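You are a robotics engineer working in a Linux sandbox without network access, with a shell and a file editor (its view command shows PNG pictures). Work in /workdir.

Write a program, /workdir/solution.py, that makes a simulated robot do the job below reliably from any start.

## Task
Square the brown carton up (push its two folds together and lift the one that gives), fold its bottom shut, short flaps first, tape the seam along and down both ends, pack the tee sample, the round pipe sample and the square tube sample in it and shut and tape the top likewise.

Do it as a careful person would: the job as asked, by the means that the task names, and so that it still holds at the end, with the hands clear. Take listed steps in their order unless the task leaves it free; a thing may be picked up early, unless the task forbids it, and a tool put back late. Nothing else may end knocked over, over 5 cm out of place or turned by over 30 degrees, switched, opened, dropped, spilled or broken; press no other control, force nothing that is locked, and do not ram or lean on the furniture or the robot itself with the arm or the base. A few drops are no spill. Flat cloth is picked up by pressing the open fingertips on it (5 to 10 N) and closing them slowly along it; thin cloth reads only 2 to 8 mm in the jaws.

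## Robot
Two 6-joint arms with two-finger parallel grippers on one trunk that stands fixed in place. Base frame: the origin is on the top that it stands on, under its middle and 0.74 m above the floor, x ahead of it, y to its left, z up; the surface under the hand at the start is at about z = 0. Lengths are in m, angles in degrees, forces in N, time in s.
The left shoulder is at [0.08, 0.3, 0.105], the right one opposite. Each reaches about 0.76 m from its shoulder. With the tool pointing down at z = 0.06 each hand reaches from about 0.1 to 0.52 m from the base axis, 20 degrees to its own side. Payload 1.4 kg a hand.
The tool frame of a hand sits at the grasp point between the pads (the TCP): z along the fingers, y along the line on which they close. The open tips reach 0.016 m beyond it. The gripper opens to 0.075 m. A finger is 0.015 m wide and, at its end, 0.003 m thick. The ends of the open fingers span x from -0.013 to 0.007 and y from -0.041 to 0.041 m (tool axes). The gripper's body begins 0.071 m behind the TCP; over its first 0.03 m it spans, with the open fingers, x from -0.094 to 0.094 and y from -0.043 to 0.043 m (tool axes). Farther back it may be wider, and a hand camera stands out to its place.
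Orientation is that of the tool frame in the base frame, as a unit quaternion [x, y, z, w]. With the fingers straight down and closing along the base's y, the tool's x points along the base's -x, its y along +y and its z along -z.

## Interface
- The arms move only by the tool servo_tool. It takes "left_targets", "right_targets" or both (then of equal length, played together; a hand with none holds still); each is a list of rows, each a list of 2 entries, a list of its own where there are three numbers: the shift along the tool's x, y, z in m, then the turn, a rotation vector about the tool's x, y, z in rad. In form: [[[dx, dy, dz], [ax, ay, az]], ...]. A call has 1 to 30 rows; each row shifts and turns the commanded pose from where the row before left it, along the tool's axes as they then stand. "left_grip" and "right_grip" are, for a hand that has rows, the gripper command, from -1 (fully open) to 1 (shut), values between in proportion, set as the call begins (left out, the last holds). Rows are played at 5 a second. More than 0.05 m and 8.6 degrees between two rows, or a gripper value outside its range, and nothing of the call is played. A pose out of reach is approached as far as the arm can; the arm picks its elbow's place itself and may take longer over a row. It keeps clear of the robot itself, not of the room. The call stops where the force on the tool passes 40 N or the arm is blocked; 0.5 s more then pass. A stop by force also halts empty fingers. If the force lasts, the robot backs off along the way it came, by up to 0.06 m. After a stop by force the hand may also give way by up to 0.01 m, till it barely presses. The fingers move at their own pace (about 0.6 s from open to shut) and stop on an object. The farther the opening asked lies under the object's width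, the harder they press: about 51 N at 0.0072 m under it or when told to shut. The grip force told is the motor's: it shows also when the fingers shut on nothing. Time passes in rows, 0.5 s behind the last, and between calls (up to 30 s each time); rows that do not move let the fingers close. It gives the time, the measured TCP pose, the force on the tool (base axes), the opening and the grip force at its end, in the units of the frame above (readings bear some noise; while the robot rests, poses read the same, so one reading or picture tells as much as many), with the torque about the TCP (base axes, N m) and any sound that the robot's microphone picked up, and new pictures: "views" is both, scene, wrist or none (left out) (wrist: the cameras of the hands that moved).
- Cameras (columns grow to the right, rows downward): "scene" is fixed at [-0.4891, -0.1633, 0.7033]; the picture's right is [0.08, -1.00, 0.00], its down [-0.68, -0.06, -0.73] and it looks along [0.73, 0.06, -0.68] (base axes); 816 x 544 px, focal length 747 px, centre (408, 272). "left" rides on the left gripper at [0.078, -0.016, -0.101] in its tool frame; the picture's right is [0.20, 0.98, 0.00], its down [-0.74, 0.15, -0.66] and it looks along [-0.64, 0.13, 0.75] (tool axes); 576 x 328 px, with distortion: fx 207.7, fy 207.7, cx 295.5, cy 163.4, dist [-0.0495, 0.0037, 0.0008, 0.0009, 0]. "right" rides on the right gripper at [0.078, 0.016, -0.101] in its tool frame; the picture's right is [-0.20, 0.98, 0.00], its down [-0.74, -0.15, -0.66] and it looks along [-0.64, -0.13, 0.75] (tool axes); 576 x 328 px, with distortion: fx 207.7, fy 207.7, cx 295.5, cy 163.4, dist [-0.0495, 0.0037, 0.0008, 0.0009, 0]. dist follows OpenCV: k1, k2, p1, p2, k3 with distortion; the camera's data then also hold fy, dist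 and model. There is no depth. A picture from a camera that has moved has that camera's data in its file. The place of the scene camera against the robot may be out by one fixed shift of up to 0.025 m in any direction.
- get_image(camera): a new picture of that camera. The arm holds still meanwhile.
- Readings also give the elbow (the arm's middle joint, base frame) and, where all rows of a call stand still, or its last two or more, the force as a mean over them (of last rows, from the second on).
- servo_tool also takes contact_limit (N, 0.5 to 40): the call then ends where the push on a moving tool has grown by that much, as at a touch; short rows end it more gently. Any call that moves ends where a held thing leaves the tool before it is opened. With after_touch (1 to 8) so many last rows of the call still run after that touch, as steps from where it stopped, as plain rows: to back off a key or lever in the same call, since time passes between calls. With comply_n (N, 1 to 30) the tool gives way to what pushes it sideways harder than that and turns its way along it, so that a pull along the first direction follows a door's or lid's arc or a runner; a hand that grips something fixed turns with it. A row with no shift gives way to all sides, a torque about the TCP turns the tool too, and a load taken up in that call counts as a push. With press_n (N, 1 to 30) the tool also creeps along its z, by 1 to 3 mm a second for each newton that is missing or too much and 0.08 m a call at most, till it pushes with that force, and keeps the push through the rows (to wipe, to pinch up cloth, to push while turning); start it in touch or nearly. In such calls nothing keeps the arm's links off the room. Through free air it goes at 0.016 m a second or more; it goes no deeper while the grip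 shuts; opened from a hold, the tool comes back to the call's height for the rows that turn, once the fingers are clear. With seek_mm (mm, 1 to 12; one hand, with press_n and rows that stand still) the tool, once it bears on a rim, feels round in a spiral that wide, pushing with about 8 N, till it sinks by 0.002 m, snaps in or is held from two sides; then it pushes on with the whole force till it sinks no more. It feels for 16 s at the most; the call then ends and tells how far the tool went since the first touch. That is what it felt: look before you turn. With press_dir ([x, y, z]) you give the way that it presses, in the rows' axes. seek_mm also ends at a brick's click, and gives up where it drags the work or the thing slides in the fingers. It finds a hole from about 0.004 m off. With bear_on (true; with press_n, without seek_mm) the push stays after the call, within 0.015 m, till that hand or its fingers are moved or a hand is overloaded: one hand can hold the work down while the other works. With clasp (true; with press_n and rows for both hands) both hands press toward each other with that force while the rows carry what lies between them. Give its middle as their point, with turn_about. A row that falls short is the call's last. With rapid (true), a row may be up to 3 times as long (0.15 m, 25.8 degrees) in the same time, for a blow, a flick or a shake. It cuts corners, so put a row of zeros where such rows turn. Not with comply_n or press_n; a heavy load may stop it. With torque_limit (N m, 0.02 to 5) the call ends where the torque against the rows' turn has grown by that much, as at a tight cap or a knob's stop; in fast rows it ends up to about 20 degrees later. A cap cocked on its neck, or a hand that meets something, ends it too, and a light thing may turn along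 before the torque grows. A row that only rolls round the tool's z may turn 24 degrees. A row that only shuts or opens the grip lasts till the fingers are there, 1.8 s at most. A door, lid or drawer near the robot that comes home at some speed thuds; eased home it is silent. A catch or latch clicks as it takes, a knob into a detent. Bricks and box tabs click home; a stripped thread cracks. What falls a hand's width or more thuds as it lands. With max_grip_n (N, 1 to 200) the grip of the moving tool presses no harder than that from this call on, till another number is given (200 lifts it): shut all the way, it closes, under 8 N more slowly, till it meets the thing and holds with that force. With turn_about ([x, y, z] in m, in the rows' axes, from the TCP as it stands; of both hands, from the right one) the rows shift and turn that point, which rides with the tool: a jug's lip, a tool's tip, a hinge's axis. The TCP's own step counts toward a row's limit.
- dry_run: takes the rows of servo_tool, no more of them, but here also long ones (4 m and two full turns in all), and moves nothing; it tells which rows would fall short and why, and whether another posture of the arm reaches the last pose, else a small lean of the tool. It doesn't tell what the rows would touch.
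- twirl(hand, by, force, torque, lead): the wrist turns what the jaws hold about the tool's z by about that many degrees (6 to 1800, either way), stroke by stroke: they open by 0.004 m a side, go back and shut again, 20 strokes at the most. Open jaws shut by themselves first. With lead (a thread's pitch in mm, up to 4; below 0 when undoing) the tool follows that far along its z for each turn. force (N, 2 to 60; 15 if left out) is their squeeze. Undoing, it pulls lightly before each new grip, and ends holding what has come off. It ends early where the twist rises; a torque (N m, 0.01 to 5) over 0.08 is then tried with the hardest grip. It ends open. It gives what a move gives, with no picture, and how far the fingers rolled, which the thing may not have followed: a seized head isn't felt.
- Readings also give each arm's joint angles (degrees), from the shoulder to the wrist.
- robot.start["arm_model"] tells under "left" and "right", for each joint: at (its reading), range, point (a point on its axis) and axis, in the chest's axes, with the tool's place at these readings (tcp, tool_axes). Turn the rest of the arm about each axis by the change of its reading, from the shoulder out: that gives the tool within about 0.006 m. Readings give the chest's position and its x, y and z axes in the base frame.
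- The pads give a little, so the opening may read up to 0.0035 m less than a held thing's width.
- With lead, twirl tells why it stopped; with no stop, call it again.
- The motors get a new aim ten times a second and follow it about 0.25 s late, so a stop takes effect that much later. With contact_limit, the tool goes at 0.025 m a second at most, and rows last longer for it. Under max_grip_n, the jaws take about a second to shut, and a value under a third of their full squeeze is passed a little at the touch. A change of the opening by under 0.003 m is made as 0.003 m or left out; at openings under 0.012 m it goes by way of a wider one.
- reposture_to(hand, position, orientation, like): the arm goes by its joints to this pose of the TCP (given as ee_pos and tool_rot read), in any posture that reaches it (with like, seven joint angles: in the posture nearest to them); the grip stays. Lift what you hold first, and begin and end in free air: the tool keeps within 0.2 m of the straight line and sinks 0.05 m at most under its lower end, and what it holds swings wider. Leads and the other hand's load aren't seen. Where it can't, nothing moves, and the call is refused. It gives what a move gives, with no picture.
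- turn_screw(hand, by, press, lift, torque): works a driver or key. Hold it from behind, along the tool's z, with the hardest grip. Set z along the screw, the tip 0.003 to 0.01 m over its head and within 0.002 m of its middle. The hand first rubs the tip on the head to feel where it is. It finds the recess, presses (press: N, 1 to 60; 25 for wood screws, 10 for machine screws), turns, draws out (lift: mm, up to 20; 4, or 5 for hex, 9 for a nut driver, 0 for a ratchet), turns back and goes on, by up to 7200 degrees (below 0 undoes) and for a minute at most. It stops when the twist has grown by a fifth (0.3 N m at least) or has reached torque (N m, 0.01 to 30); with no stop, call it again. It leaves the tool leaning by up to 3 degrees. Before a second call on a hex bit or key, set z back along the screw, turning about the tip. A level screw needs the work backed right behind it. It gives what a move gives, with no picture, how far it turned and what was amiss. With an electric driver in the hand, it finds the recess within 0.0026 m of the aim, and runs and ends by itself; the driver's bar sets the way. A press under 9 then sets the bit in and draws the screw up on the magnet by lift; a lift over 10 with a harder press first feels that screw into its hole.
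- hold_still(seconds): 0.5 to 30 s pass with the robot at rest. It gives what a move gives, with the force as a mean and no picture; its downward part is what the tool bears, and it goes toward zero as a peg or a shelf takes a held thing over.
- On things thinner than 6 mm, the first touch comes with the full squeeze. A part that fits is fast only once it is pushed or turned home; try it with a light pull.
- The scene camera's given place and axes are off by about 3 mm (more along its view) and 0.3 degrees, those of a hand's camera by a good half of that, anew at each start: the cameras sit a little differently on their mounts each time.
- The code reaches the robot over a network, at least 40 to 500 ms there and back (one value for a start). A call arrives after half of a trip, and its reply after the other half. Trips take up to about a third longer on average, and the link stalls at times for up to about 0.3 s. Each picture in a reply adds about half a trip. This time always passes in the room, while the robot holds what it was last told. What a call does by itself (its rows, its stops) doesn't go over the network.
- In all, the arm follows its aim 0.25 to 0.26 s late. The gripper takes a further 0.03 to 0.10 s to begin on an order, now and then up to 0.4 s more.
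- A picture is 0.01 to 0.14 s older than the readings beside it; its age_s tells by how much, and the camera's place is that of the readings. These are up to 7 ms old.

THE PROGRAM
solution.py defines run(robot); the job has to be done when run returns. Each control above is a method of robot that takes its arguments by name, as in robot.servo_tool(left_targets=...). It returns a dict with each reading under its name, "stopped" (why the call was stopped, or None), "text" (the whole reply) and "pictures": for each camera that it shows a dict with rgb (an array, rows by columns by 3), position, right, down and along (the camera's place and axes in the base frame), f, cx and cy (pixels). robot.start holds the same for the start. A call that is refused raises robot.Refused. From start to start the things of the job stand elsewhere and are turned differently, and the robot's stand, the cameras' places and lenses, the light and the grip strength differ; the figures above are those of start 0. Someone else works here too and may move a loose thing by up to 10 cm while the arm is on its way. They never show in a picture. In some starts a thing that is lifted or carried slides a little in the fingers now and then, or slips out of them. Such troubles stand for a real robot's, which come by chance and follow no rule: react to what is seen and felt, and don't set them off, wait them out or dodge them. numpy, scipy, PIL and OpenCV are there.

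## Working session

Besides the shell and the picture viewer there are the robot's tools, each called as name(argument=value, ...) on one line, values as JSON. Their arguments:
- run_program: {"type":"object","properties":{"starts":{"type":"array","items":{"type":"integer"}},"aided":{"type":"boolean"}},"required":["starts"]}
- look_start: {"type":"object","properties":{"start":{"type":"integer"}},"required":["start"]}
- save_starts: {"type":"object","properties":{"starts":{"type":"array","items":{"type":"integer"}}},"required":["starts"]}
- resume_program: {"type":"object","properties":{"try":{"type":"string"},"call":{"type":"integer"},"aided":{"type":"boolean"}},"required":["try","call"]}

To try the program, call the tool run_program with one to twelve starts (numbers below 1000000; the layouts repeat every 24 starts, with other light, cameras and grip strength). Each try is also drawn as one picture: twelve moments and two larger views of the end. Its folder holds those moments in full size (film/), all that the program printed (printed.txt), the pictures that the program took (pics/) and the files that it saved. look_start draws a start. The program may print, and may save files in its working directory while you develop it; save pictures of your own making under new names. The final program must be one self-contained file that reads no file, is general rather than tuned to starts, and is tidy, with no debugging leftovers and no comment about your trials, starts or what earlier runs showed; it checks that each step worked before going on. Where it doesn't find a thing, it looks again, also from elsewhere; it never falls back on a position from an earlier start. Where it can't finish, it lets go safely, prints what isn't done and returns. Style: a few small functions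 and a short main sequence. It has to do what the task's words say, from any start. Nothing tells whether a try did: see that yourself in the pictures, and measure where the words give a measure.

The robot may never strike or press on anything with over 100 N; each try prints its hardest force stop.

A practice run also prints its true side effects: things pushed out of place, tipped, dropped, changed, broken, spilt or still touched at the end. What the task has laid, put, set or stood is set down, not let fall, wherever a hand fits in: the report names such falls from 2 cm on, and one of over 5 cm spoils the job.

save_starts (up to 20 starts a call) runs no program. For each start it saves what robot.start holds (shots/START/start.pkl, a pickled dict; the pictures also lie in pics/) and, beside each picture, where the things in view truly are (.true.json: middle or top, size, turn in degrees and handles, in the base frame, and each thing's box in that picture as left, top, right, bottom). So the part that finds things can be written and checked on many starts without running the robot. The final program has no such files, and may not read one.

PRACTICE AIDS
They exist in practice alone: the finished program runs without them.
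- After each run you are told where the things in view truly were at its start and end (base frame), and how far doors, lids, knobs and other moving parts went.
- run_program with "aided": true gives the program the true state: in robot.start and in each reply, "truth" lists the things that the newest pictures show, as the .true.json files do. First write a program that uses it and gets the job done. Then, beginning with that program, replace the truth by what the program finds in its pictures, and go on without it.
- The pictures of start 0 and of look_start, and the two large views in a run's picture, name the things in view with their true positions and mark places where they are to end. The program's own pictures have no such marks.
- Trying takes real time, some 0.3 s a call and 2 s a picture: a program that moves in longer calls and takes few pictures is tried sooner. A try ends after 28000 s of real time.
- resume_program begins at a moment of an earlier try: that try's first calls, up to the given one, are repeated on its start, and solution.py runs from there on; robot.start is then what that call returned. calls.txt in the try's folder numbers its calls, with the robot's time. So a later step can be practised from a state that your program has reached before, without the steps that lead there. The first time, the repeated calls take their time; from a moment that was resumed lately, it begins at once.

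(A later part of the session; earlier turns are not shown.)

```bash
cd /workdir && cat src/e_survey.py src/f_handle.py src/g_square.py
```

```text
# ---------------------------------------------------------------- getting to know the bench

CELLS = grid(np.arange(-.2, 1, .005), np.arange(-1, .6, .005), [0]).reshape(-1, 240, 3)


class Job(Bot):
    """The robot together with what it knows of the things."""

    def __init__(self, robot):
        super().__init__(robot)
        self.leaflet, self.gun = Leaflet(.45, -.05, -60), Gun(.35, -.4, 0)
        self.carton, self.samples = Carton(.2, -.1, -70, 2, 0, 0, 0, 0), {}
        self.first, self.held = self.joints(L), None     # held: a thing and its pose in the right hand
        self.bare = np.zeros(CELLS.shape[:2], bool)      # the cells that were seen as bare bench


def glance(b, h, target, slant=.6, distance=.3, roll=0):
    """A picture of the target, from above and from the arm's own side."""
    b.peer(h, target, unit((target - BASE[h]) * (1, 1, 0)) * slant - Z, distance, roll)
    return b.look(h)


def chart(b, views):
    """Notes where the bench is bare, and takes its far edge behind the leaflet for a wall."""
    b.align(views)
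    b.bare = np.any([(v.at(v.colour, v.pixels(CELLS)) == BENCH) & ~v.hidden(CELLS) for v in views], 0)
    broad = cv2.morphologyEx(np.uint8(b.bare), cv2.MORPH_OPEN, np.ones((9, 9))) > 0
    if broad.any():
        normals = rz(b.leaflet.x[2] + np.arange(-25, 26))[:, :, 1]
        far = np.percentile(CELLS[broad] @ normals.T, 99.8, axis=0)
        i = np.argmin(far - normals @ b.leaflet.pose[:3, 3])
        P, r, _, _ = b.balls(L, b.first)
        b.solids['wall'] = [solid(T(), [-normals[i]], [-max(far[i] - .03, (P @ normals[i] + r).max() + .002)])]


def covered(view, things):
    """The pixels in which these things stand."""
    image = np.zeros(view.colour.shape, np.uint8)
    for thing in things:
        for shape, M in zip(thing.shapes, thing.poses(thing.x)):
            corners = cv2.convexHull(np.int32(view.pixels(xf(M, shape.points))))
            cv2.polylines(cv2.fillConvexPoly(image, corners, 1), [corners], True, 1, 7)
    return image > 0


def small_things(b, views):
    """Places where something as large as a sample stands on the open bench and belongs to nothing known."""
    P = CELLS + Z * .018
    seen = np.array([~v.hidden(P) & ~v.at(covered(v, (b.leaflet, b.gun, b.carton)), v.pixels(P), True) for v in views])
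    full = seen & [v.at(v.colour, v.pixels(P)) != BENCH for v in views]
    known = outside(CELLS[..., None, :] + Z * .002, .008, b.obstacles(['clutter', 'others', 'wall'])) < 0
    known |= np.min(list(off_stand(CELLS, .05).values()), 0) < 0
    ring = np.float32(abs(norm(grid(*[np.arange(-14, 15)] * 2), axis=1) - 12.5) < 2).reshape(29, 29)
    rough = cv2.filter2D(np.float32(~b.bare & ~known), -1, ring / ring.sum())
    score = cv2.blur(np.float32(full.sum(0) / (seen.sum(0) + .5) * ~known), (7, 7)) - 2 * rough
    score[known | (norm(CELLS - BASE[R], axis=-1) > .9) | (cv2.blur(np.float32(b.bare), (9, 9)) > .95)] = 0
    places = []
    while score.max() > .3 and len(places) < 8:
        places.append(CELLS.reshape(-1, 3)[score.argmax()])
        score[norm(CELLS - places[-1], axis=-1) < .065] = 0
    return places


def identify(b, p, views):
    """Notes the thing at p as the sample that it looks like, if any."""
    kinds = [kind(*p[:2], 0) for kind in (Tee, Pipe, Tube)]
    for kind in kinds:
        kind.share, kind.x, _, _ = seek(b, kind, views, (.04, .04, 90), .006)
    sample = max(kinds, key=lambda kind: kind.share)
    if sample.share > max(.5, getattr(b.samples.get(sample.name), 'share', 0)):
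        b.samples[sample.name], b.solids[sample.name] = sample, sample.solids(sample.x)


def find_samples(b, views):
    """Looks closely at each small thing on the bench, till the three samples are known."""
    tried = []
    for spot in ((.6, -.25), (.45, -.55), (.65, -.45), (.35, -.15), (.25, -.6)):
        with suppress(Blocked):
            views = views + glance(b, R, V(*spot, 0), .5)
        chart(b, views)
        for p in small_things(b, views):
            if len(b.samples) < 3 and all(norm(p - q) > .03 for q in tried):
                tried.append(p)
                with suppress(Blocked):
                    identify(b, p, glance(b, R, p, .5, .22) + views[-1:])
        if len(b.samples) == 3:
            break
    b.solids['others'] = [box(T(p), (-.03, -.03, 0), (.03, .03, .03)) for p in small_things(b, views)]


def survey(b):
    """Finds the things, and from their pictures learns how far the robot's readings are off."""
    views = [b.view(*item) for item in b.robot.start['pictures'].items()]
    find(b, [b.leaflet], views, (.3, .45, 90), .03)
    chart(b, views)
    b.solids.update(clutter=[solid(T(), [Z], [.06])], leaflet=Thing.solids(b.leaflet, b.leaflet.x))
    for h in BASE:
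        b.travel(h, fk(h, np.r_[b.joints(h)[0], -22, 88, 75, 0, 0]))
    b.solids['clutter'] += [(N, d + .015) for N, d in b.leaflet.solids(b.leaflet.x)]
    views += glance(b, L, V(.2, 0, 0)) + glance(b, R, V(.3, -.25, 0), .2) + b.look('scene')
    find(b, [b.carton], views, (.3, .35, 90), .1)
    find(b, [b.leaflet], views, (.1, .1, 20), .03)
    middle = xf(b.carton.pose, X * .075)
    for slant, roll in ((.8, -70), (.5, 70)):
        views += glance(b, L, middle, slant, .3, roll) + glance(b, R, middle + X * .08, slant - .3, .3, roll)
    views += glance(b, R, V(.4, -.5, 0))
    find(b, [b.carton], views[6:], (.3, .35, 90), .04)
    find(b, [b.gun], views, (.35, .4, 180))
    find(b, [b.leaflet], views[3:], (.1, .1, 20))
    find_samples(b, views)
    del b.solids['clutter']
    missing = {kind.name for kind in (Carton, Gun, Tee, Pipe, Tube)} - set(b.solids)
    if missing:
        raise Trouble('not found: ' + ', '.join(sorted(missing)))
    loose = [part for thing in (b.carton, b.gun, *b.samples.values()) for part in b.solids[thing.name]]
    free = np.uint8(b.bare | (outside(CELLS[..., None, :] + Z * .002, .025, loose) < 0))
    b.inland = cv2.distanceTransform(np.pad(free, 1), cv2.DIST_L2, 3)[1:-1, 1:-1] * .005


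# ---------------------------------------------------------------- handling things

REST = {L: V(-75, -35, 95, 60, 0, 0), R: V(-45, -35, 95, 60, 0, 0)}


def jaws(gap):
    return 1 - gap / .0375


def withdraw(b, h):
    b.travel(h, fk(h, REST[h]))


def bring(b, goals, gaps=()):
    """Takes the hands to their goals one after the other, the second first out of the way if need be."""
    for i, (h, goal) in enumerate(goals.items()):
        idle = not i and not b.push[OTHER[h]]
        grip = jaws(gaps[h]) if h in gaps else None
        if idle and b.room(h, ik(h, goal)[0], list(b.solids), tips=.03) < min(.015, b.fit(h, [goal], ['arm'], None)):
            withdraw(b, OTHER[h])
        try:
            b.travel(h, goal, grip)
        except Blocked:
            if not idle:
                raise
            withdraw(b, OTHER[h])
            b.travel(h, goal, grip)


def see(b, *guesses, least=.6):
    """Finds a thing anew and gives the guess that fits. Where the cameras don't show it, they look from elsewhere."""
    thing, views = guesses[0], b.look()
    middle = xf(thing.pose, Z * (.1 if thing.name == 'carton' else .02))
    for h, slant, roll in ((R, .6, 0), (L, .7, 0), (R, 1, 70), (L, 1, -70), (R, .3, -70), (None, 0, 0)):
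        found = find(b, guesses, views, least=least if h else .4)
        if found:
            return found
        if h and not b.push[h] and norm(middle - BASE[h]) < .85:
            with suppress(Blocked):
                views += glance(b, h, middle, slant, .3, roll) + b.look('scene')
    raise Trouble(f'the {thing.name} is not to be seen')


def approach(b, thing, plan, gaps):
    """Brings the hands to the poses of plan(), and does so anew if the thing has been moved meanwhile."""
    for _ in range(4):
        before = thing.pose
        bring(b, plan(), gaps)
        there = dict(b.goal)
        if not find(b, [thing], b.look(), least=.5):
            see(b, thing)
        moved = [dist(thing.pose, before)[0]] + [dist(b.goal[h], there[h])[0] for h in BASE]
        if max(moved) < .012 and dist(thing.pose, before)[1] < (6 if thing.name != Pipe.name else 360):
            return
    raise Trouble(f'the {thing.name} does not stay put')


def clearance(b, P, skip=()):
    """How far the points of a thing stay from the robot's stand and from other things."""
    return np.min([g.min(-1) for g in off_stand(P, .012).values()] + [outside(P, 0, b.obstacles(skip))], 0)


def backed(M, by=.03):
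    """The tool pose from which to go to M."""
    return shift(M, (Z - M[..., :3, 2]) * by)


def best_grasp(b, thing):
    """Place along the thing, head, pitch and roll for the right hand, as upright as its reach allows."""
    if thing is b.gun:
        return V(0, 0, 90, 0)

    def room(*x):
        M = thing.pose @ thing.grasp(*x)
        return b.fit(R, [M, backed(M)], (thing.name, 'arm'), thing.opening)

    if thing.name == Pipe.name:
        thing.x[2] = deg(np.arctan2(*(thing.pose[:3, 3] - BASE[R])[1::-1]))
    span = (thing.half[0] - .0239, 15 + 45 * (thing.name == Pipe.name), 45, 10)
    return max((choose(room, (0, head, 90, 0), span, .015) for head in (0, 180)), key=lambda x: room(*x))


def pick(b, thing, grasp=None, width=None):
    """Takes the thing with the right hand; grasp is the tool's pose on it."""
    def plan():
        x[:] = best_grasp(b, thing)
        M = thing.pose @ (thing.grasp(*x) if grasp is None else grasp())
        return {R: backed(M)}

    x = np.zeros(4)
    approach(b, thing, plan, {R: thing.opening})
    above = plan()[R]
    M = backed(above, -.03)
    b.move(R, lerp(M, above, .6))
    b.settle(R)
    b.move(R, M, .01)
    b.settle(R)
    b.grip(R, 1)
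    if abs(b.gap(R) + .001 - (width or thing.width)) > .004:
        raise Trouble(f'the {thing.name} was missed')
    b.held = thing, inv(thing.grasp(x[0], 180 * round(x[1] / 180), x[2])) if grasp is None else inv(M) @ thing.pose
    b.load[R] = np.c_[xf(b.held[1], thing.balls[:, :3]), thing.balls[:, 3]]
    b.push[R] = [weight(b)]
    del b.solids[thing.name]
    b.move(R, above, .012)


def weight(b):
    thing, hold = b.held
    return Z * thing.weight, xf(hold, thing.balls[:4, :3].mean(0) * .6)


def put(b, pose, over=.05, opening=None):
    """Sets what the right hand holds down at the pose."""
    thing, hold = b.held
    M = pose @ inv(hold)
    bring(b, {R: shift(M, Z * over)})
    b.move(R, shift(M, Z * .02), .02)
    b.settle(R)
    b.move(R, shift(M, Z * .008), .006)
    b.relax(R)
    b.move(R, shift(b.touch(R, M), Z * -.001))
    release(b, opening or thing.opening)
    b.move(R, backed(b.goal[R], over / 2), .015)


def release(b, opening):
    thing, hold = b.held
    pose = b.pose(R) @ hold
    thing.x = V(*pose[:2, 3], yaw_of(pose))
    b.held, b.load[R], b.solids[thing.name] = None, np.zeros((0, 4)), thing.solids(thing.x)
    b.grip(R, jaws(opening))


def free_spot(b, thing, hold, usual, span, zone):
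    """A pose on the open bench and outside the zone, near the usual one, where the right hand can set the thing."""
    def room(x, y, yaw):
        pose = flat(x, y, yaw)
        P, r, M = xf(pose, thing.balls[:, :3]), thing.balls[:, 3], pose @ inv(hold)
        i, j = np.moveaxis(np.int32(np.clip((P - CELLS[0, 0])[..., :2] / .005, 0, (239, 319))), -1, 0)
        return np.min([(b.inland[j, i] - r)[..., :4].min(-1), outside(P, r, b.obstacles([thing.name])) - .015,
                       outside(P, r, zone) + .02, b.fit(R, [M, shift(M, Z * .05)], (thing.name, 'arm'), .06)], 0)

    x = choose(room, usual, span, .015)
    print('spot', thing.name, I(x * MM), round(float(room(*x)), 3))
    return flat(*x)


def set_aside(b, thing, zone):
    """Moves the thing out of the zone, if it lies there."""
    if outside(xf(thing.pose, thing.balls[:, :3]), thing.balls[:, 3], zone) < -.008:
        pick(b, thing)
        put(b, free_spot(b, thing, b.held[1], thing.x, (.35, .35, 45), zone))
        see(b, thing, least=.5)


# ---------------------------------------------------------------- squaring the carton up and turning it over

def fold(angle):
    """The fold that rises, in the frame of the lying carton."""
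    return V(LONG, 0, WALL) + ry(-angle)[..., 0] * 2 * SHORT


def upright_tip(C, p, tilt, out=28, at=END):
    """Shut fingers with their flat toward -x, the hand leaning toward +x by tilt and toward -y by out."""
    return C @ T(p, ry(tilt) @ rx(out) @ pointing(0, 90, -90)) @ T(-at)


def anchor(C, z=0):
    return tip(C, (-.117, 0, z), -18, 52, -90)


KNUCKLE = V(0, .008, -.004)     # on the flat of a finger


def overhang(C, angle, off=0):
    return upright_tip(C, fold(angle) + V(.003 + off, 0, .003), -20, 15, KNUCKLE)


def squaring_place(b, loose):
    """Where the carton has room to rise and lean over, and both hands to work on it."""
    swept = np.array([fold(a) * (1, 0, up) + V(-back, y, 0) for a in (2, 30, 60, 90, 115, 142) for up in (.5, 1)
                      for back in np.linspace(0, .22, 5) for y in (-.126, -.06, .126)])

    def room(x, y, yaw):
        C = flat(x, y, yaw)
        right = [upright_tip(C, (.28, 0, .03), 28), upright_tip(C, fold(50), -2), overhang(C, 90), overhang(C, 142)]
        return np.min([clearance(b, xf(C, swept), loose), b.fit(L, [anchor(C)], loose), b.fit(R, right, loose)], 0)

    return flat(*choose(room, (.25, -.17, -55), (.1, .2, 45), .015))


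def drag(b, goal):
    """Slides the flat carton to the goal under a fingertip of each hand."""
    def finger(h, C, x, y, head, pitch, z=.012):
        return tip(C, V(x, y, z), head, pitch, -90)

    def plan():
        for h, usual in ((L, (-.06, .02, 0, 75)), (R, (.1, .03, 0, 98))):
            spots[h] = choose(lambda *x: b.fit(h, [finger(h, C, *x, z) for C in (b.carton.pose, goal) for z in (.01, .05)],
                                               ('carton', 'arm')),
                              usual, (.04, .06, 40, 23), .02)
        return {h: finger(h, b.carton.pose, *spots[h], .05) for h in BASE}

    spots = {}
    for _ in range(3):
        if dist(b.carton.pose, goal)[0] < .012 and dist(b.carton.pose, goal)[1] < 3:
            return
        approach(b, b.carton, plan, {L: 0, R: 0})
        C = b.carton.pose
        for h in BASE:
            b.goal[h] = b.touch(h, finger(h, C, *spots[h]))
            b.press(h, -4 * Z)
        b.play({h: [M @ inv(C) @ b.goal[h] for M in line(C, goal, .012, 3)] for h in BASE})
        b.relax(L, R)
        b.moves({h: shift(b.pose(h), Z * .04) for h in BASE})
        b.carton = see(b, b.carton.but(goal))


def push_folds(b, height):
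    """Pushes the two folds of the flat carton together and lifts the right one, which gives."""
    approach(b, b.carton, lambda: {L: anchor(b.carton.pose @ T(-X * .008), .04),
                                   R: upright_tip(b.carton.pose, (.28, 0, .03), 28)}, {L: 0, R: 0})
    C = b.carton.pose
    u = C[:3, 0]
    b.move(L, anchor(C, .02))
    b.settle(L)
    b.goal[L] = b.touch(L, anchor(C, .004))
    b.press(L, -14 * Z)
    z = xf(b.touch(R, upright_tip(C, (.28, 0, 0), 28)), END)[2] + height
    b.move(R, upright_tip(C, (.28, 0, z + .006), 28))
    b.move(R, upright_tip(C, (.27, 0, z), 28))
    b.settle(R)
    b.move(R, upright_tip(C, (.25, 0, z), 28), .005)
    for angle, force in ((2, 5), (2, 10), (2, 16), (2, 22), (2, 28), (5, 28), (8, 28), (11, 26), (15, 24), (20, 20),
                         (28, 16), (38, 12), (50, 9), (62, 7), (76, 5), (90, 4)):
        b.push = {L: [(u * force * .8 - Z * max(14, force * .7), END)],
                  R: [(C[:3, :3] @ unit(V(-LONG, 0, WALL) - fold(angle)) * force, END)]}
        p = fold(angle) - fold(2) + V(.25 + .01 * min(1, (angle - 2) / 30), 0, z)
        b.play({R: line(b.goal[R], upright_tip(C, p, np.clip(32 - .6 * angle, -3, 28)), .006) * 1, L: [b.goal[L]] * 2})
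        b.say(f'a{angle} F{force}', R)
    b.hold(20)
    b.relax(R)
    b.play({R: [upright_tip(C, fold(a) + V(.0003 * (90 - a), 0, 0), -3) for a in range(86, 14, -4)]})
    b.nudge(R, u * .02 + Z * .03)
    b.relax(L)
    b.nudge(L, Z * .03 - u * .01)
    b.carton = see(b, *[b.carton.but(angle=a) for a in (40, 25, 55, 2)])


def lean_over(b, angle):
    """Leans the half open carton over to the other side and holds it there, so that it springs back to square."""
    approach(b, b.carton, lambda: {L: anchor(b.carton.pose @ T(-X * .008), .03),
                                   R: overhang(b.carton.pose, b.carton.x[3], .025)}, {L: 0, R: 0})
    C, now = b.carton.pose, b.carton.x[3]
    u = C[:3, 0]

    def lean(steps):
        for a, along, down in steps:
            if a > now:
                b.push[R] = [(-u * along - Z * down, KNUCKLE)]
                b.move(R, overhang(C, a), .008)
                b.say(f'lean{a}', R)

    b.goal[L] = b.touch(L, anchor(C, .004))
    b.press(L, u * 3 - Z * 12)
    b.move(R, overhang(C, now), .006)
    lean([(now + 5, 4, 2), (55, 5, 3), (70, 5, 4), (85, 5, 7), (88, 4, 12)])
    b.relax(L)
    b.nudge(L, Z * .02 - u * .03)
    withdraw(b, L)
    lean([(100, 2, 10), (115, 1, 7), (130, 0, 5), (angle, 0, 4)])
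    b.hold(30)
    b.hold(25)
    b.say('held', R)
    b.relax(R)
    b.play({R: [overhang(C, a, .003) for a in np.arange(angle - 4, 66, -4)]})
    b.nudge(R, u * .02 + Z * .03)
    b.carton = see(b, *[b.carton.but(angle=a) for a in (90, 75, 55)])


def square_up(b, place):
    for height in (.009, .008, .011, .007, .009):
        if b.carton.x[3] < 12:
            drag(b, place)
            push_folds(b, height)
    angle = 142
    for _ in range(3):
        if 12 < b.carton.x[3] < 85:
            lean_over(b, angle)
            angle = min(angle + 92 - b.carton.x[3], 155)
    if not 83 < b.carton.x[3] < 100:
        raise Trouble('the carton is not square')


SIDE = {L: -1, R: 1}


def pin(h, F, off, *angles):
    """A fingertip on an end wall; F lies midway between the two walls."""
    return tip(F, X * SIDE[h] * (LONG + WALL + .001 + off), *angles)


def pin_room(b, h, way, angles, skip):
    """How well a hand that points so fits on the end wall all along the way, with only its tip touching."""
    poses = [pin(h, way[0], .025, *angles)] + [pin(h, F, 0, *angles) for F in way]
    return np.minimum(b.fit(h, poses, skip), skim(h, pointing(*angles), X * SIDE[h]) / 800)


def clasp(b, course, force=6):
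    """Holds the carton between a fingertip on each end wall, and takes their middle through the frames of course()."""
    def plan():
        way = course()
        for h, usual in ((L, (0, 20, 0)), (R, (135, 25, 0))):
            angles[h] = choose(lambda *x: pin_room(b, h, way, x, ('carton', 'arm')), usual, (45, 40, 180), .02)
        print('#pins', {h: (I(a), round(float(pin_room(b, h, way, a, ('carton', 'arm'))), 3)) for h, a in angles.items()})
        return {h: pin(h, way[0], .025, *angles[h]) for h in BASE}

    angles = {}
    approach(b, b.carton, plan, {L: 0, R: 0})
    way = course()
    b.moves({h: pin(h, way[0], .015, *angles[h]) for h in BASE})
    b.settle(L, R)
    b.moves({h: pin(h, way[0], 0, *angles[h]) for h in BASE}, .008)
    for F, G in zip([way[0]] + way, way):
        b.push = {h: [(-SIDE[h] * G[:3, 0] * force, END)] for h in BASE}
        b.play({h: [pin(h, M, 0, *angles[h]) for M in line(F, G, .008, 2) + [G] * 2] for h in BASE})
        b.say('pin', L, R)
        if norm(xf(b.pose(L), END) - xf(b.pose(R), END)) < 2 * LONG - .02:
            break
    b.relax(L, R)
    b.hold(2)
    b.moves({h: pin(h, G, .025, *angles[h]) for h in BASE}, .008)


def slide(b, goal):
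    """Slides the standing carton to the goal."""
    for _ in range(3):
        if dist(b.carton.pose, goal)[0] > .015 or dist(b.carton.pose, goal)[1] > 4:
            height = max(b.carton.height - .02, .07)
            clasp(b, lambda: [shift(M, Z * height) for M in (b.carton.pose, goal)], 4)
            b.carton = see(b, b.carton.but(goal))


def turning_place(b, loose):
    """Where the lying carton has room, and the hands can lift it by its end walls."""
    def room(x, y, yaw, *angles):
        C = flat(x, y, yaw)
        way = [C @ T((0, -.025, .065)), C @ T((0, .015, .172))]
        return np.min([clearance(b, xf(C, grid(np.linspace(-.114, .114, 7), (-.126, .126), (0, .08, .16))), loose),
                       pin_room(b, L, way, (0, 20, 0), loose), pin_room(b, R, way, angles, loose)], 0)

    return flat(*choose(room, (.27, -.2, -65, 130, 25, 0), (.12, .25, 45, 45, 40, 180), .01)[:3])


def swing(b, place, before, after, lift, guesses):
    """Lifts the carton by a point beside its centre, so that it swings over, and sets it down the other way up.

    before and after tell where that point is across the carton and over the bench."""
    def course():
        F, end = place @ T((0, *before)), place @ T((0, .04, 0)) @ T((0, *after))
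        return [b.carton.pose @ T((0, *before)), F, place @ T((0, before[0] + .04, lift)), end]

    clasp(b, course)
    b.carton = see(b, *[guess.but(place @ T((0, .04, 0))) for guess in guesses], b.carton.but(place))
```

```bash
cd /workdir && cat dev/harness.py dev/j2.py dev/mock.py dev/mock_more.py dev/off.py dev/pr.sh dev/sub.py dev/lib.py dev/vis.py
```

```text
# ---- development harness (not part of the final program)
import pickle,time,base64,zlib,traceback
np.set_printoptions(precision=4,suppress=True,linewidth=200)
def I(v): return '('+','.join(str(int(round(x))) for x in v)+')'
MM=V(1000,1000,1)
def pack(o):
    if isinstance(o,Thing): return ('THING',type(o).__name__,{k:pack(v) for k,v in o.__dict__.items() if k not in('shapes',)})
    if isinstance(o,dict): return {k:pack(v) for k,v in o.items()}
    if isinstance(o,list): return [pack(v) for v in o]
    if isinstance(o,tuple) and o and isinstance(o[0],Thing): return [pack(v) for v in o]
    return o
def unpack(o):
    if isinstance(o,tuple) and len(o)==3 and isinstance(o[0],str) and o[0]=='THING': t=globals()[o[1]].__new__(globals()[o[1]]);t.__dict__.update(unpack(o[2]));return t
    if isinstance(o,dict): return {k:unpack(v) for k,v in o.items()}
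    if isinstance(o,list): return [unpack(v) for v in o]
    return o
class Dev(Job):
    def __init__(s,robot,state=None):
        Job.__init__(s,robot);s.n=0;s.truth={};s._log=[];s._views=[];s._marks={}
        if state: state.pop('r',0);state.pop('seen',0);s.__dict__.update(unpack(state));BASE.update({h:BUILT[h]+s.fix[SLOT[h]+6:][:3] for h in BASE})
        if s.held: s.held=(s.samples.get(s.held[0].name,s.gun),s.held[1])
        s.note(s.now)
    def note(s,r):
        s._seen={t['name']:t for t in r.get('truth',[]) or []};s.truth.update(s._seen)
    def snap(s):
        d=pack({k:v for k,v in s.__dict__.items() if k not in('robot','now') and not k.startswith('_')})
        d['seen']=s._seen;d['r']={k:v for k,v in s.now.items() if k not in('pictures','truth','text')};return pickle.loads(pickle.dumps(d))
    def mark(s,name): s._marks[name]=s.snap();print(f'== {name} @{s.n} t{s.now["time"]:.0f}',carton_state(s))
    def call(s,control,**a):
        r=Job.call(s,control,**a);s.n+=1;s.note(r)
        msg=[l for l in r.get('text','').split('\n') if 'out of reach' in l or 'stopped' in l or 'sound' in l or 'heard' in l]
        if msg: print(f'   >>#{s.n}',[l[:40]+'..'+l[-110:] if len(l)>160 else l for l in msg])
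        s._log.append(pickle.loads(pickle.dumps(dict(n=s.n,seen=s._seen,r={k:v for k,v in s.now.items() if k not in('pictures','truth','text')},goal=s.goal,fix=s.fix,push=s.push))));return r
    def view(s,name,picture):
        v=Job.view(s,name,picture);v.n=s.n
        if SAVE: s._views.append((s.n,name,dict(picture,rgb=cv2.imencode('.png',picture['rgb'])[1]),dict(s.snap(),bare=0,inland=0)))
        return v
    def play(s,paths,grips=(),**o):
        for h,p in paths.items():
            q,m=ik(h,p)
            if m.min()<0: print('! reach',h,I(q[m.argmin()]),round(m.min(),1),int(m.argmin()),len(p))
            keep=s.load[h];s.load[h]=keep[:0];c=s.room(h,q,skip=[k for k in s.solids if k not in('leaflet','wall')]+['arm'],tips=.05).min();s.load[h]=keep
            if c<-.005: print(f'! room #{s.n}',h,round(c,3))
        Job.play(s,paths,grips,**o)
    def force(s,h): return np.array(s.now.get(h+'_mean force',s.now[h+'_wrist_force']))
    def say(s,tag,*hs):
        print(f'#{s.n} {tag}',*[f'|{h[0]} p{I(s.pose(h)[:3,3]*1000)} e{I((s.pose(h)-s.goal[h])[:3,3]*1000)} a{I(deg(rotvec(s.pose(h)[:3,:3]@s.goal[h][:3,:3].T)))} F{I(s.force(h))} g{s.gap(h)*1000:.0f}' for h in hs],carton_state(s))
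SAVE=True
def part(b,n): return b._seen.get(('brown carton '+n).strip())
def W(b):
    for k in('left','right','back'):
        t=part(b,k+' wall')
        if t: return 180-t['now'] if k=='back' else t['now']
    return 90
def cpose(b):
    """true pose of the carton: origin mid of the walls, x to the right wall, y to the top, z to the back wall"""
    w=rad(W(b));s=V(np.cos(w),0,np.sin(w));n=V(s[2],0,-s[0])
    Q={'left wall':(V(-.11,0,0)-n*.002,n),'right wall':(V(.11,0,0)+n*.002,-n),'back wall':(s*.075+V(0,0,.002),V(0,0,-1)),'':(-s*.075-V(0,0,.002),V(0,0,1))};P={k:v[0] for k,v in Q.items()}
    for w,(p,n) in Q.items():
        w=w.split(' ')[0] or 'front'
        for e,k in(('top',1),('bottom',-1)):
            t=part(b,f'{w} {e} flap')
            if t: a=rad(t['now']);P[f'{w} {e} flap']=p+n*.0375*np.sin(a)+V(0,k*((.0465 if w in('left','right') else .0505)+.0375*np.cos(a)),0)
    K=[k for k in P if part(b,k)]
    if len(K)<3: return None
    A=np.array([P[k] for k in K],float);B=np.array([part(b,k)['centre'] for k in K])
    r=Rotation.align_vectors(B-B.mean(0),A-A.mean(0))[0].as_matrix();return T(B.mean(0)-r@A.mean(0),r)
def carton_state(b):
    if 'MOCK' in globals() or not b._seen: return ''
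    g=lambda n:(f"{part(b,n)['now']:.0f}" if part(b,n) else '?');o=f'W{W(b):.1f}'
    for e in('bottom','top'):
        f='/'.join(g(f'{w} {e} flap') for w in('left','right','front','back'))
        if f.strip('-0?/'): o+=' '+e[0].upper()+f
    M=cpose(b)
    if M is not None: o+=f" C{I(M[:3,3]*1000)}{I(Rotation.from_matrix(M[:3,:3]).as_euler('ZYX',degrees=True))}"
    return o
def true_x(b,t):
    if t.name=='carton':
        M=cpose(b)
        if M is None: return None
        w=W(b) if (M[2,2]>.7 or M[2,1]>.7) else 180-W(b)
        p=M[:3,3]-(0 if t.height else M[:3,0]*.075*np.cos(rad(w)));return V(*p[:2],yaw_of(M),w)
    k=[v for n,v in b._seen.items() if t.name in n and not t.name=='carton']
    return V(*k[0]['centre'][:2],k[0].get('yaw',0)) if k else None
_find=find
def find(b,ts,views,*a,**k):
    t0=time.time();ok=t=_find(b,ts,views,*a,**k)
    if not ok: print(f'#{b.n} NOT FOUND {ts[0].name} {len(views)}v');return ok
    x=true_x(b,t)
    if VERB: print(f'#{b.n} find {t.name} {len(views)}v {t.share:.2f} {I(t.x*np.r_[MM,[1]*(len(t.x)-3)]) if t.name=="carton" else I(t.x*MM)}',f'g{ts.index(t)}'*(len(ts)>1),'' if x is None else f'err {I((t.x[:2]-x[:2])*1000)}{I(wrap(t.x[2:len(x)]-x[2:],180))}')
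    return ok
VERB=True
def run(robot):
    st=None
    if 'STATES' in globals():
        S=[pickle.loads(zlib.decompress(base64.b64decode(x))) for x in STATES];st=min(S,key=lambda s:abs(s['r']['time']-robot.start['time'])+norm(np.subtract(s['r']['right_ee_pos'],robot.start['right_ee_pos'])))
    b=Dev(robot,st)
    try: job(b)
    except Trouble as e: print('TROUBLE',e,[f'{f.name}:{f.lineno}' for f in traceback.extract_tb(e.__traceback__)][1:-1])
    except Exception: print(traceback.format_exc())
    b.mark('end');pickle.dump({'log':b._log,'views':b._views,'marks':b._marks},open('log.pkl','wb'));print('\n'+' '*2500)
_identify=identify
def identify(b,p,views):
    _identify(b,p,views);print('#ID',I(p*1000),[(k[:3],round(float(t.share),2),I(t.x*MM)) for k,t in b.samples.items()])
def job(b):
    if 'STATES' not in globals(): survey(b);b.mark('survey')
    loose=('carton','tape gun','arm','others',*b.samples)
    b.gun_home=b.gun.pose
    C=squaring_place(b,loose);S=flat(.31,-.2,-50);print('place',I(C[:2,3]*1000),round(yaw_of(C)))
    P=turning_place(b,loose);print('turn',I(P[:2,3]*1000),round(yaw_of(P)))
    zone=[box(P,(-.2,-.15,0),(.2,.17,1)),box(C,(-.24,-.14,0),(.345,.14,1)),box(S,(-.2,-.15,0),(.25,.15,1)),box(b.carton.pose,(-.11,-.126,0),(.26,.126,1))]
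    for t in(b.gun,*b.samples.values()): set_aside(b,t,zone)
    b.mark('clear')
    square_up(b,C);b.mark('square')
    swing(b,P,(-.025,.065),(-.014,.1505),.172,[b.carton.but(angle=180-b.carton.x[3],height=.127)]);b.mark('stood')
    slide(b,S);b.mark('station')
# kinematic stand-in: catches crashes, reach and self-collision before a real run.  mock.py START[,START..] [v]
import sys,io,contextlib,os,json;os.chdir('/tmp')
G={'__name__':'sol','MOCK':1};exec(open('/workdir/solution.py').read(),G);globals().update({k:v for k,v in G.items() if k!='__name__'})
LAYOUT=pickle.load(open('/workdir/dev/layouts.pkl','rb'))
class Mock:
    class Refused(Exception): pass
    def __init__(s,k):
        s.start=pickle.load(open(f'/workdir/shots/{k%24}/start.pkl','rb'));s.pics=s.start['pictures']
        s.cmd={h:T(s.start[h+'_ee_pos'],Rotation.from_quat(s.start[h+'_tool_rot']).as_matrix()) for h in BASE}
        if 'STATES' in G:
            st=[pickle.loads(zlib.decompress(base64.b64decode(x))) for x in G['STATES']];st=min(st,key=lambda a:norm(a['leaflet'][2]['x'][:2]-LAYOUT[k%24]['leaflet'][:2]));s.cmd=st['sent'];s.start=dict(st['r'],pictures=s.pics)
        s.r=dict(s.start,text='',stopped=None)
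    def servo_tool(s,views=None,**a):
        s.r=r=dict(s.r)
        for h in BASE:
            for d,w in a.get(h+'_targets',[]): s.cmd[h]=s.cmd[h]@T(d,rot(w))
            M=s.cmd[h];r[h+'_ee_pos']=M[:3,3];r[h+'_tool_rot']=Rotation.from_matrix(M[:3,:3]).as_quat()
            if h+'_grip' in a: r[h+'_finger_gap']=.0375*(1-a[h+'_grip'])
        r['time']+=.5+.2*max(len(a.get(h+'_targets',[])) for h in BASE);return r
    def get_image(s,camera): return {'pictures':s.pics}
def aims(s,h,path):
    if ik(h,path)[1].min()<-2: raise Trouble('reach '+h)
    s.goal[h]=path[-1];return [shift(fk(h,ik(h,M)[0]-s.offsets(h)),BUILT[h]-BASE[h]) for M in path]
Bot.aims=aims;Bot.look=lambda s,*c:[];Bot.view=lambda s,*c:None;Dev.view=Bot.view;Dev.snap=lambda s:dict.fromkeys(('n','seen','r','goal','fix','push'))
def touch(s,h,goal,*a,**k): s.move(h,goal);return goal
Bot.touch=touch
def find(b,ts,views,*a,**k):
    t=ts[0]
    if not hasattr(t,'share'): t.x[:3]=LAYOUT[K%24][t.name]
    t.share=1;b.solids[t.name]=t.solids(t.x);return t
G['find']=find
if os.path.exists('/workdir/dev/mock_more.py'): exec(open('/workdir/dev/mock_more.py').read())
for K in eval(sys.argv[1]+','):
    o=io.StringIO();t0=time.time()
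    with contextlib.redirect_stdout(o): G['run'](Mock(K))
    print('START',K,f'{time.time()-t0:.0f}s')
    for l in o.getvalue().split('\n'):
        if l.strip() and (l[0] not in '#=' or len(sys.argv)>2): print(' ',l[:200])
def chart(b,views):
    ly=LAYOUT[K%24];g=ly['tape gun'];sq=abs(g[2]-5)<1;n=V(1,0,0) if sq else V(.707,.707,0);u=V(n[1],-n[0],0);v0=.68 if sq else n[:2]@g[:2]+.535;u0=u[:2]@g[:2]
    b.solids['wall']=[solid(T(),[-n],[-v0+.025])];b.bare=(CELLS@n<v0)&(CELLS@n>v0-.75)&(CELLS@u<u0+.42)
    for k,v in ly.items():
        if 'sample' in k or 'insul' in k: b.bare&=norm(CELLS[...,:2]-v[:2],axis=-1)>.045
    b.bare&=outside(CELLS[...,None,:]+Z*.001,.005,b.obstacles(['clutter']))>0
def find_samples(b,views):
    chart(b,views)
    for k in(Tee,Pipe,Tube): t=k(*LAYOUT[K%24][k.name]);t.share=1;b.samples[t.name]=t;b.solids[t.name]=t.solids(t.x)
G.update(chart=chart,find_samples=find_samples)
_grip=Bot.grip
def grip(s,h,v,**k):
    _grip(s,h,v,**k)
    if v==1 and h==R:
        import inspect;f=inspect.stack()[1].frame.f_locals
        if 'thing' in f: s.now['right_finger_gap']=f.get('width') or f['thing'].width
Bot.grip=grip
exec(open('/workdir/dev/vis.py').read())
LAYOUT=pickle.load(open('/workdir/dev/layouts.pkl','rb'))
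def world(k):
    b=Dev(Still(start(k)));ly=LAYOUT[k]
    for t in(b.leaflet,b.gun,b.carton): t.x[:3]=ly[t.name];b.solids[t.name]=t.solids(t.x)
    for c in(Tee,Pipe,Tube): t=c(*ly[c.name]);b.samples[t.name]=t;b.solids[t.name]=t.solids(t.x)
    g=ly['tape gun'];sq=abs(g[2]-5)<1;n=V(1,0,0) if sq else V(.707,.707,0);b.solids['wall']=[solid(T(),[-n],[-(.66 if sq else n[:2]@g[:2]+.51)])]
    b.goal={h:fk(h,REST[h]) for h in BASE};b.loose=('carton','tape gun','arm','others',*b.samples);return b
def why(b,h,M,skip=(),gap=0):
    q,m=ik(h,M);P,r,s,e=b.balls(h,q,gap);r=r.copy();d={k:v.min() for k,v in off_stand(P,r).items() if k!=h}
    d['own']=np.minimum(off_stand(P,r)[h],to_segment(P,s,e)-.039-r)[:-11].min()-.005;r[:2]-=.03;d['table']=(P[:,2]-r).min()+.008
    d.update({k:outside(P,r,v) for k,v in b.solids.items() if k not in skip});k=min(d,key=d.get)
    return f'{I(q)} m{m:.0f} {k} {d[k]*1000:.0f}'
#!/bin/bash
# pr.sh RUN [grep pattern]
for d in /workdir/runs/$1*; do echo "--- $(basename $d)"; grep -v '^\s*$' $d/printed.txt | grep -E "${2:-.}" | cut -c1-${W:-190}; done
def sub(f,*pairs):
    f='/workdir/'+f;s=open(f).read()
    for a,b in zip(pairs[::2],pairs[1::2]):
        assert a in s,(f,a[:60]);s=s.replace(a,b)
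    open(f,'w').write(s)
import sys,json,os,glob,pickle,time
for f in sorted(glob.glob('/workdir/src/[a-y]_*.py')): exec(open(f).read())
np.set_printoptions(precision=4,suppress=True,linewidth=200)
def I(v): return '('+','.join(str(int(round(x))) for x in v)+')'
def start(s): return pickle.load(open(f'/workdir/shots/{s}/start.pkl','rb'))
def things(s,c): return {t['name']:t for t in json.load(open(f'/workdir/shots/{s}/pics/000_{c}.true.json'))['things']}
def truth(s): return {**things(s,'scene'),**things(s,'left'),**things(s,'right')}
def loadpic(path):
    p={k:(np.array(v) if isinstance(v,list) else v) for k,v in json.load(open(path[:-4]+'.json')).items()}
    p['rgb']=cv2.imread(path)[:,:,::-1].copy();return p
def tile(ims,n,path='/workdir/viz/a.png',scale=1):
    h=max(i.shape[0] for i in ims);w=max(i.shape[1] for i in ims)
    ims=[cv2.copyMakeBorder(i,0,h-i.shape[0],0,w-i.shape[1],0) for i in ims]
    while len(ims)%n: ims.append(ims[0]*0)
    o=np.vstack([np.hstack(ims[i:i+n]) for i in range(0,len(ims),n)])
    if scale!=1:o=cv2.resize(o,None,fx=scale,fy=scale,interpolation=cv2.INTER_AREA if scale<1 else cv2.INTER_CUBIC)
    cv2.imwrite(path,o)
LAY=[s for s in range(24) if s!=21]
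def campose(p): return T(p['position'],Rotation.from_matrix(np.stack([p['right'],p['down'],p['along']],1)).as_matrix())
def proj(pic,K,P):
    P=xf(inv(K),P);x=P[...,0]/P[...,2];y=P[...,1]/P[...,2]
    if 'dist' in pic:
        k1,k2,p1,p2,k3=pic['dist'];r=x*x+y*y;f=1+k1*r+k2*r*r+k3*r**3
        x,y=x*f+2*p1*x*y+p2*(r+2*x*x),y*f+p1*(r+2*y*y)+2*p2*x*y
    return np.stack([pic['f']*x+pic['cx'],pic.get('fy',pic['f'])*y+pic['cy']],-1)
exec(open('/workdir/dev/lib.py').read())
exec(open('/workdir/dev/harness.py').read())
class Still:
    def __init__(s,r): s.start=r
def load(run): return pickle.load(open(sorted(glob.glob(f'/workdir/runs/{run}*'))[0]+'/log.pkl','rb'))
def revive(snap,fix=None):
    b=Dev(Still(snap['r']),dict(snap));b._seen=snap['seen']
    if fix is not None: b.fix=fix
    return b
def review(e,fix=None,tints=None):
    n,name,p,snap=e;b=revive(snap,fix)
    if tints: b.tints=tints
    v=Job.view(b,name,dict(p,rgb=cv2.imdecode(p['rgb'],1)));v.n=n;return v
PAL=np.uint8([(200,100,0),(60,120,170),(0,160,255),(0,0,255),(0,255,0),(220,220,220)])
def draw(v,things,zoom=1,crop=False):
    im=np.uint8(255*np.clip(v.rgb[:,:,::-1]/255,0,1)**.8).copy();im[v.robot<9]=im[v.robot<9]*.7
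    im=cv2.resize(im,None,fx=zoom,fy=zoom,interpolation=cv2.INTER_CUBIC)
    for t in things:
        keep,mine,uv,out=outline(v,t.shapes,t.poses(t.x))
        if len(keep):
            off,ok=borders(v,uv,out,mine,4)
            for p,o,k in zip(uv,off,ok): cv2.circle(im,tuple(np.int32(((p+.5)*zoom-.5)*8)),10,(0,255,0) if k and abs(o)<2 else (0,0,255),-1,16,3)
    if crop: t=things[0];c=v.pixels(marks(t.shapes,t.poses(t.x)).mean(0))*zoom;im=cv2.getRectSubPix(im,crop,(int(c[0]),int(c[1])))
    cv2.putText(im,f'{v.n}{v.name[0]}',(3,16),0,.6,(0,255,255),2);return im
```

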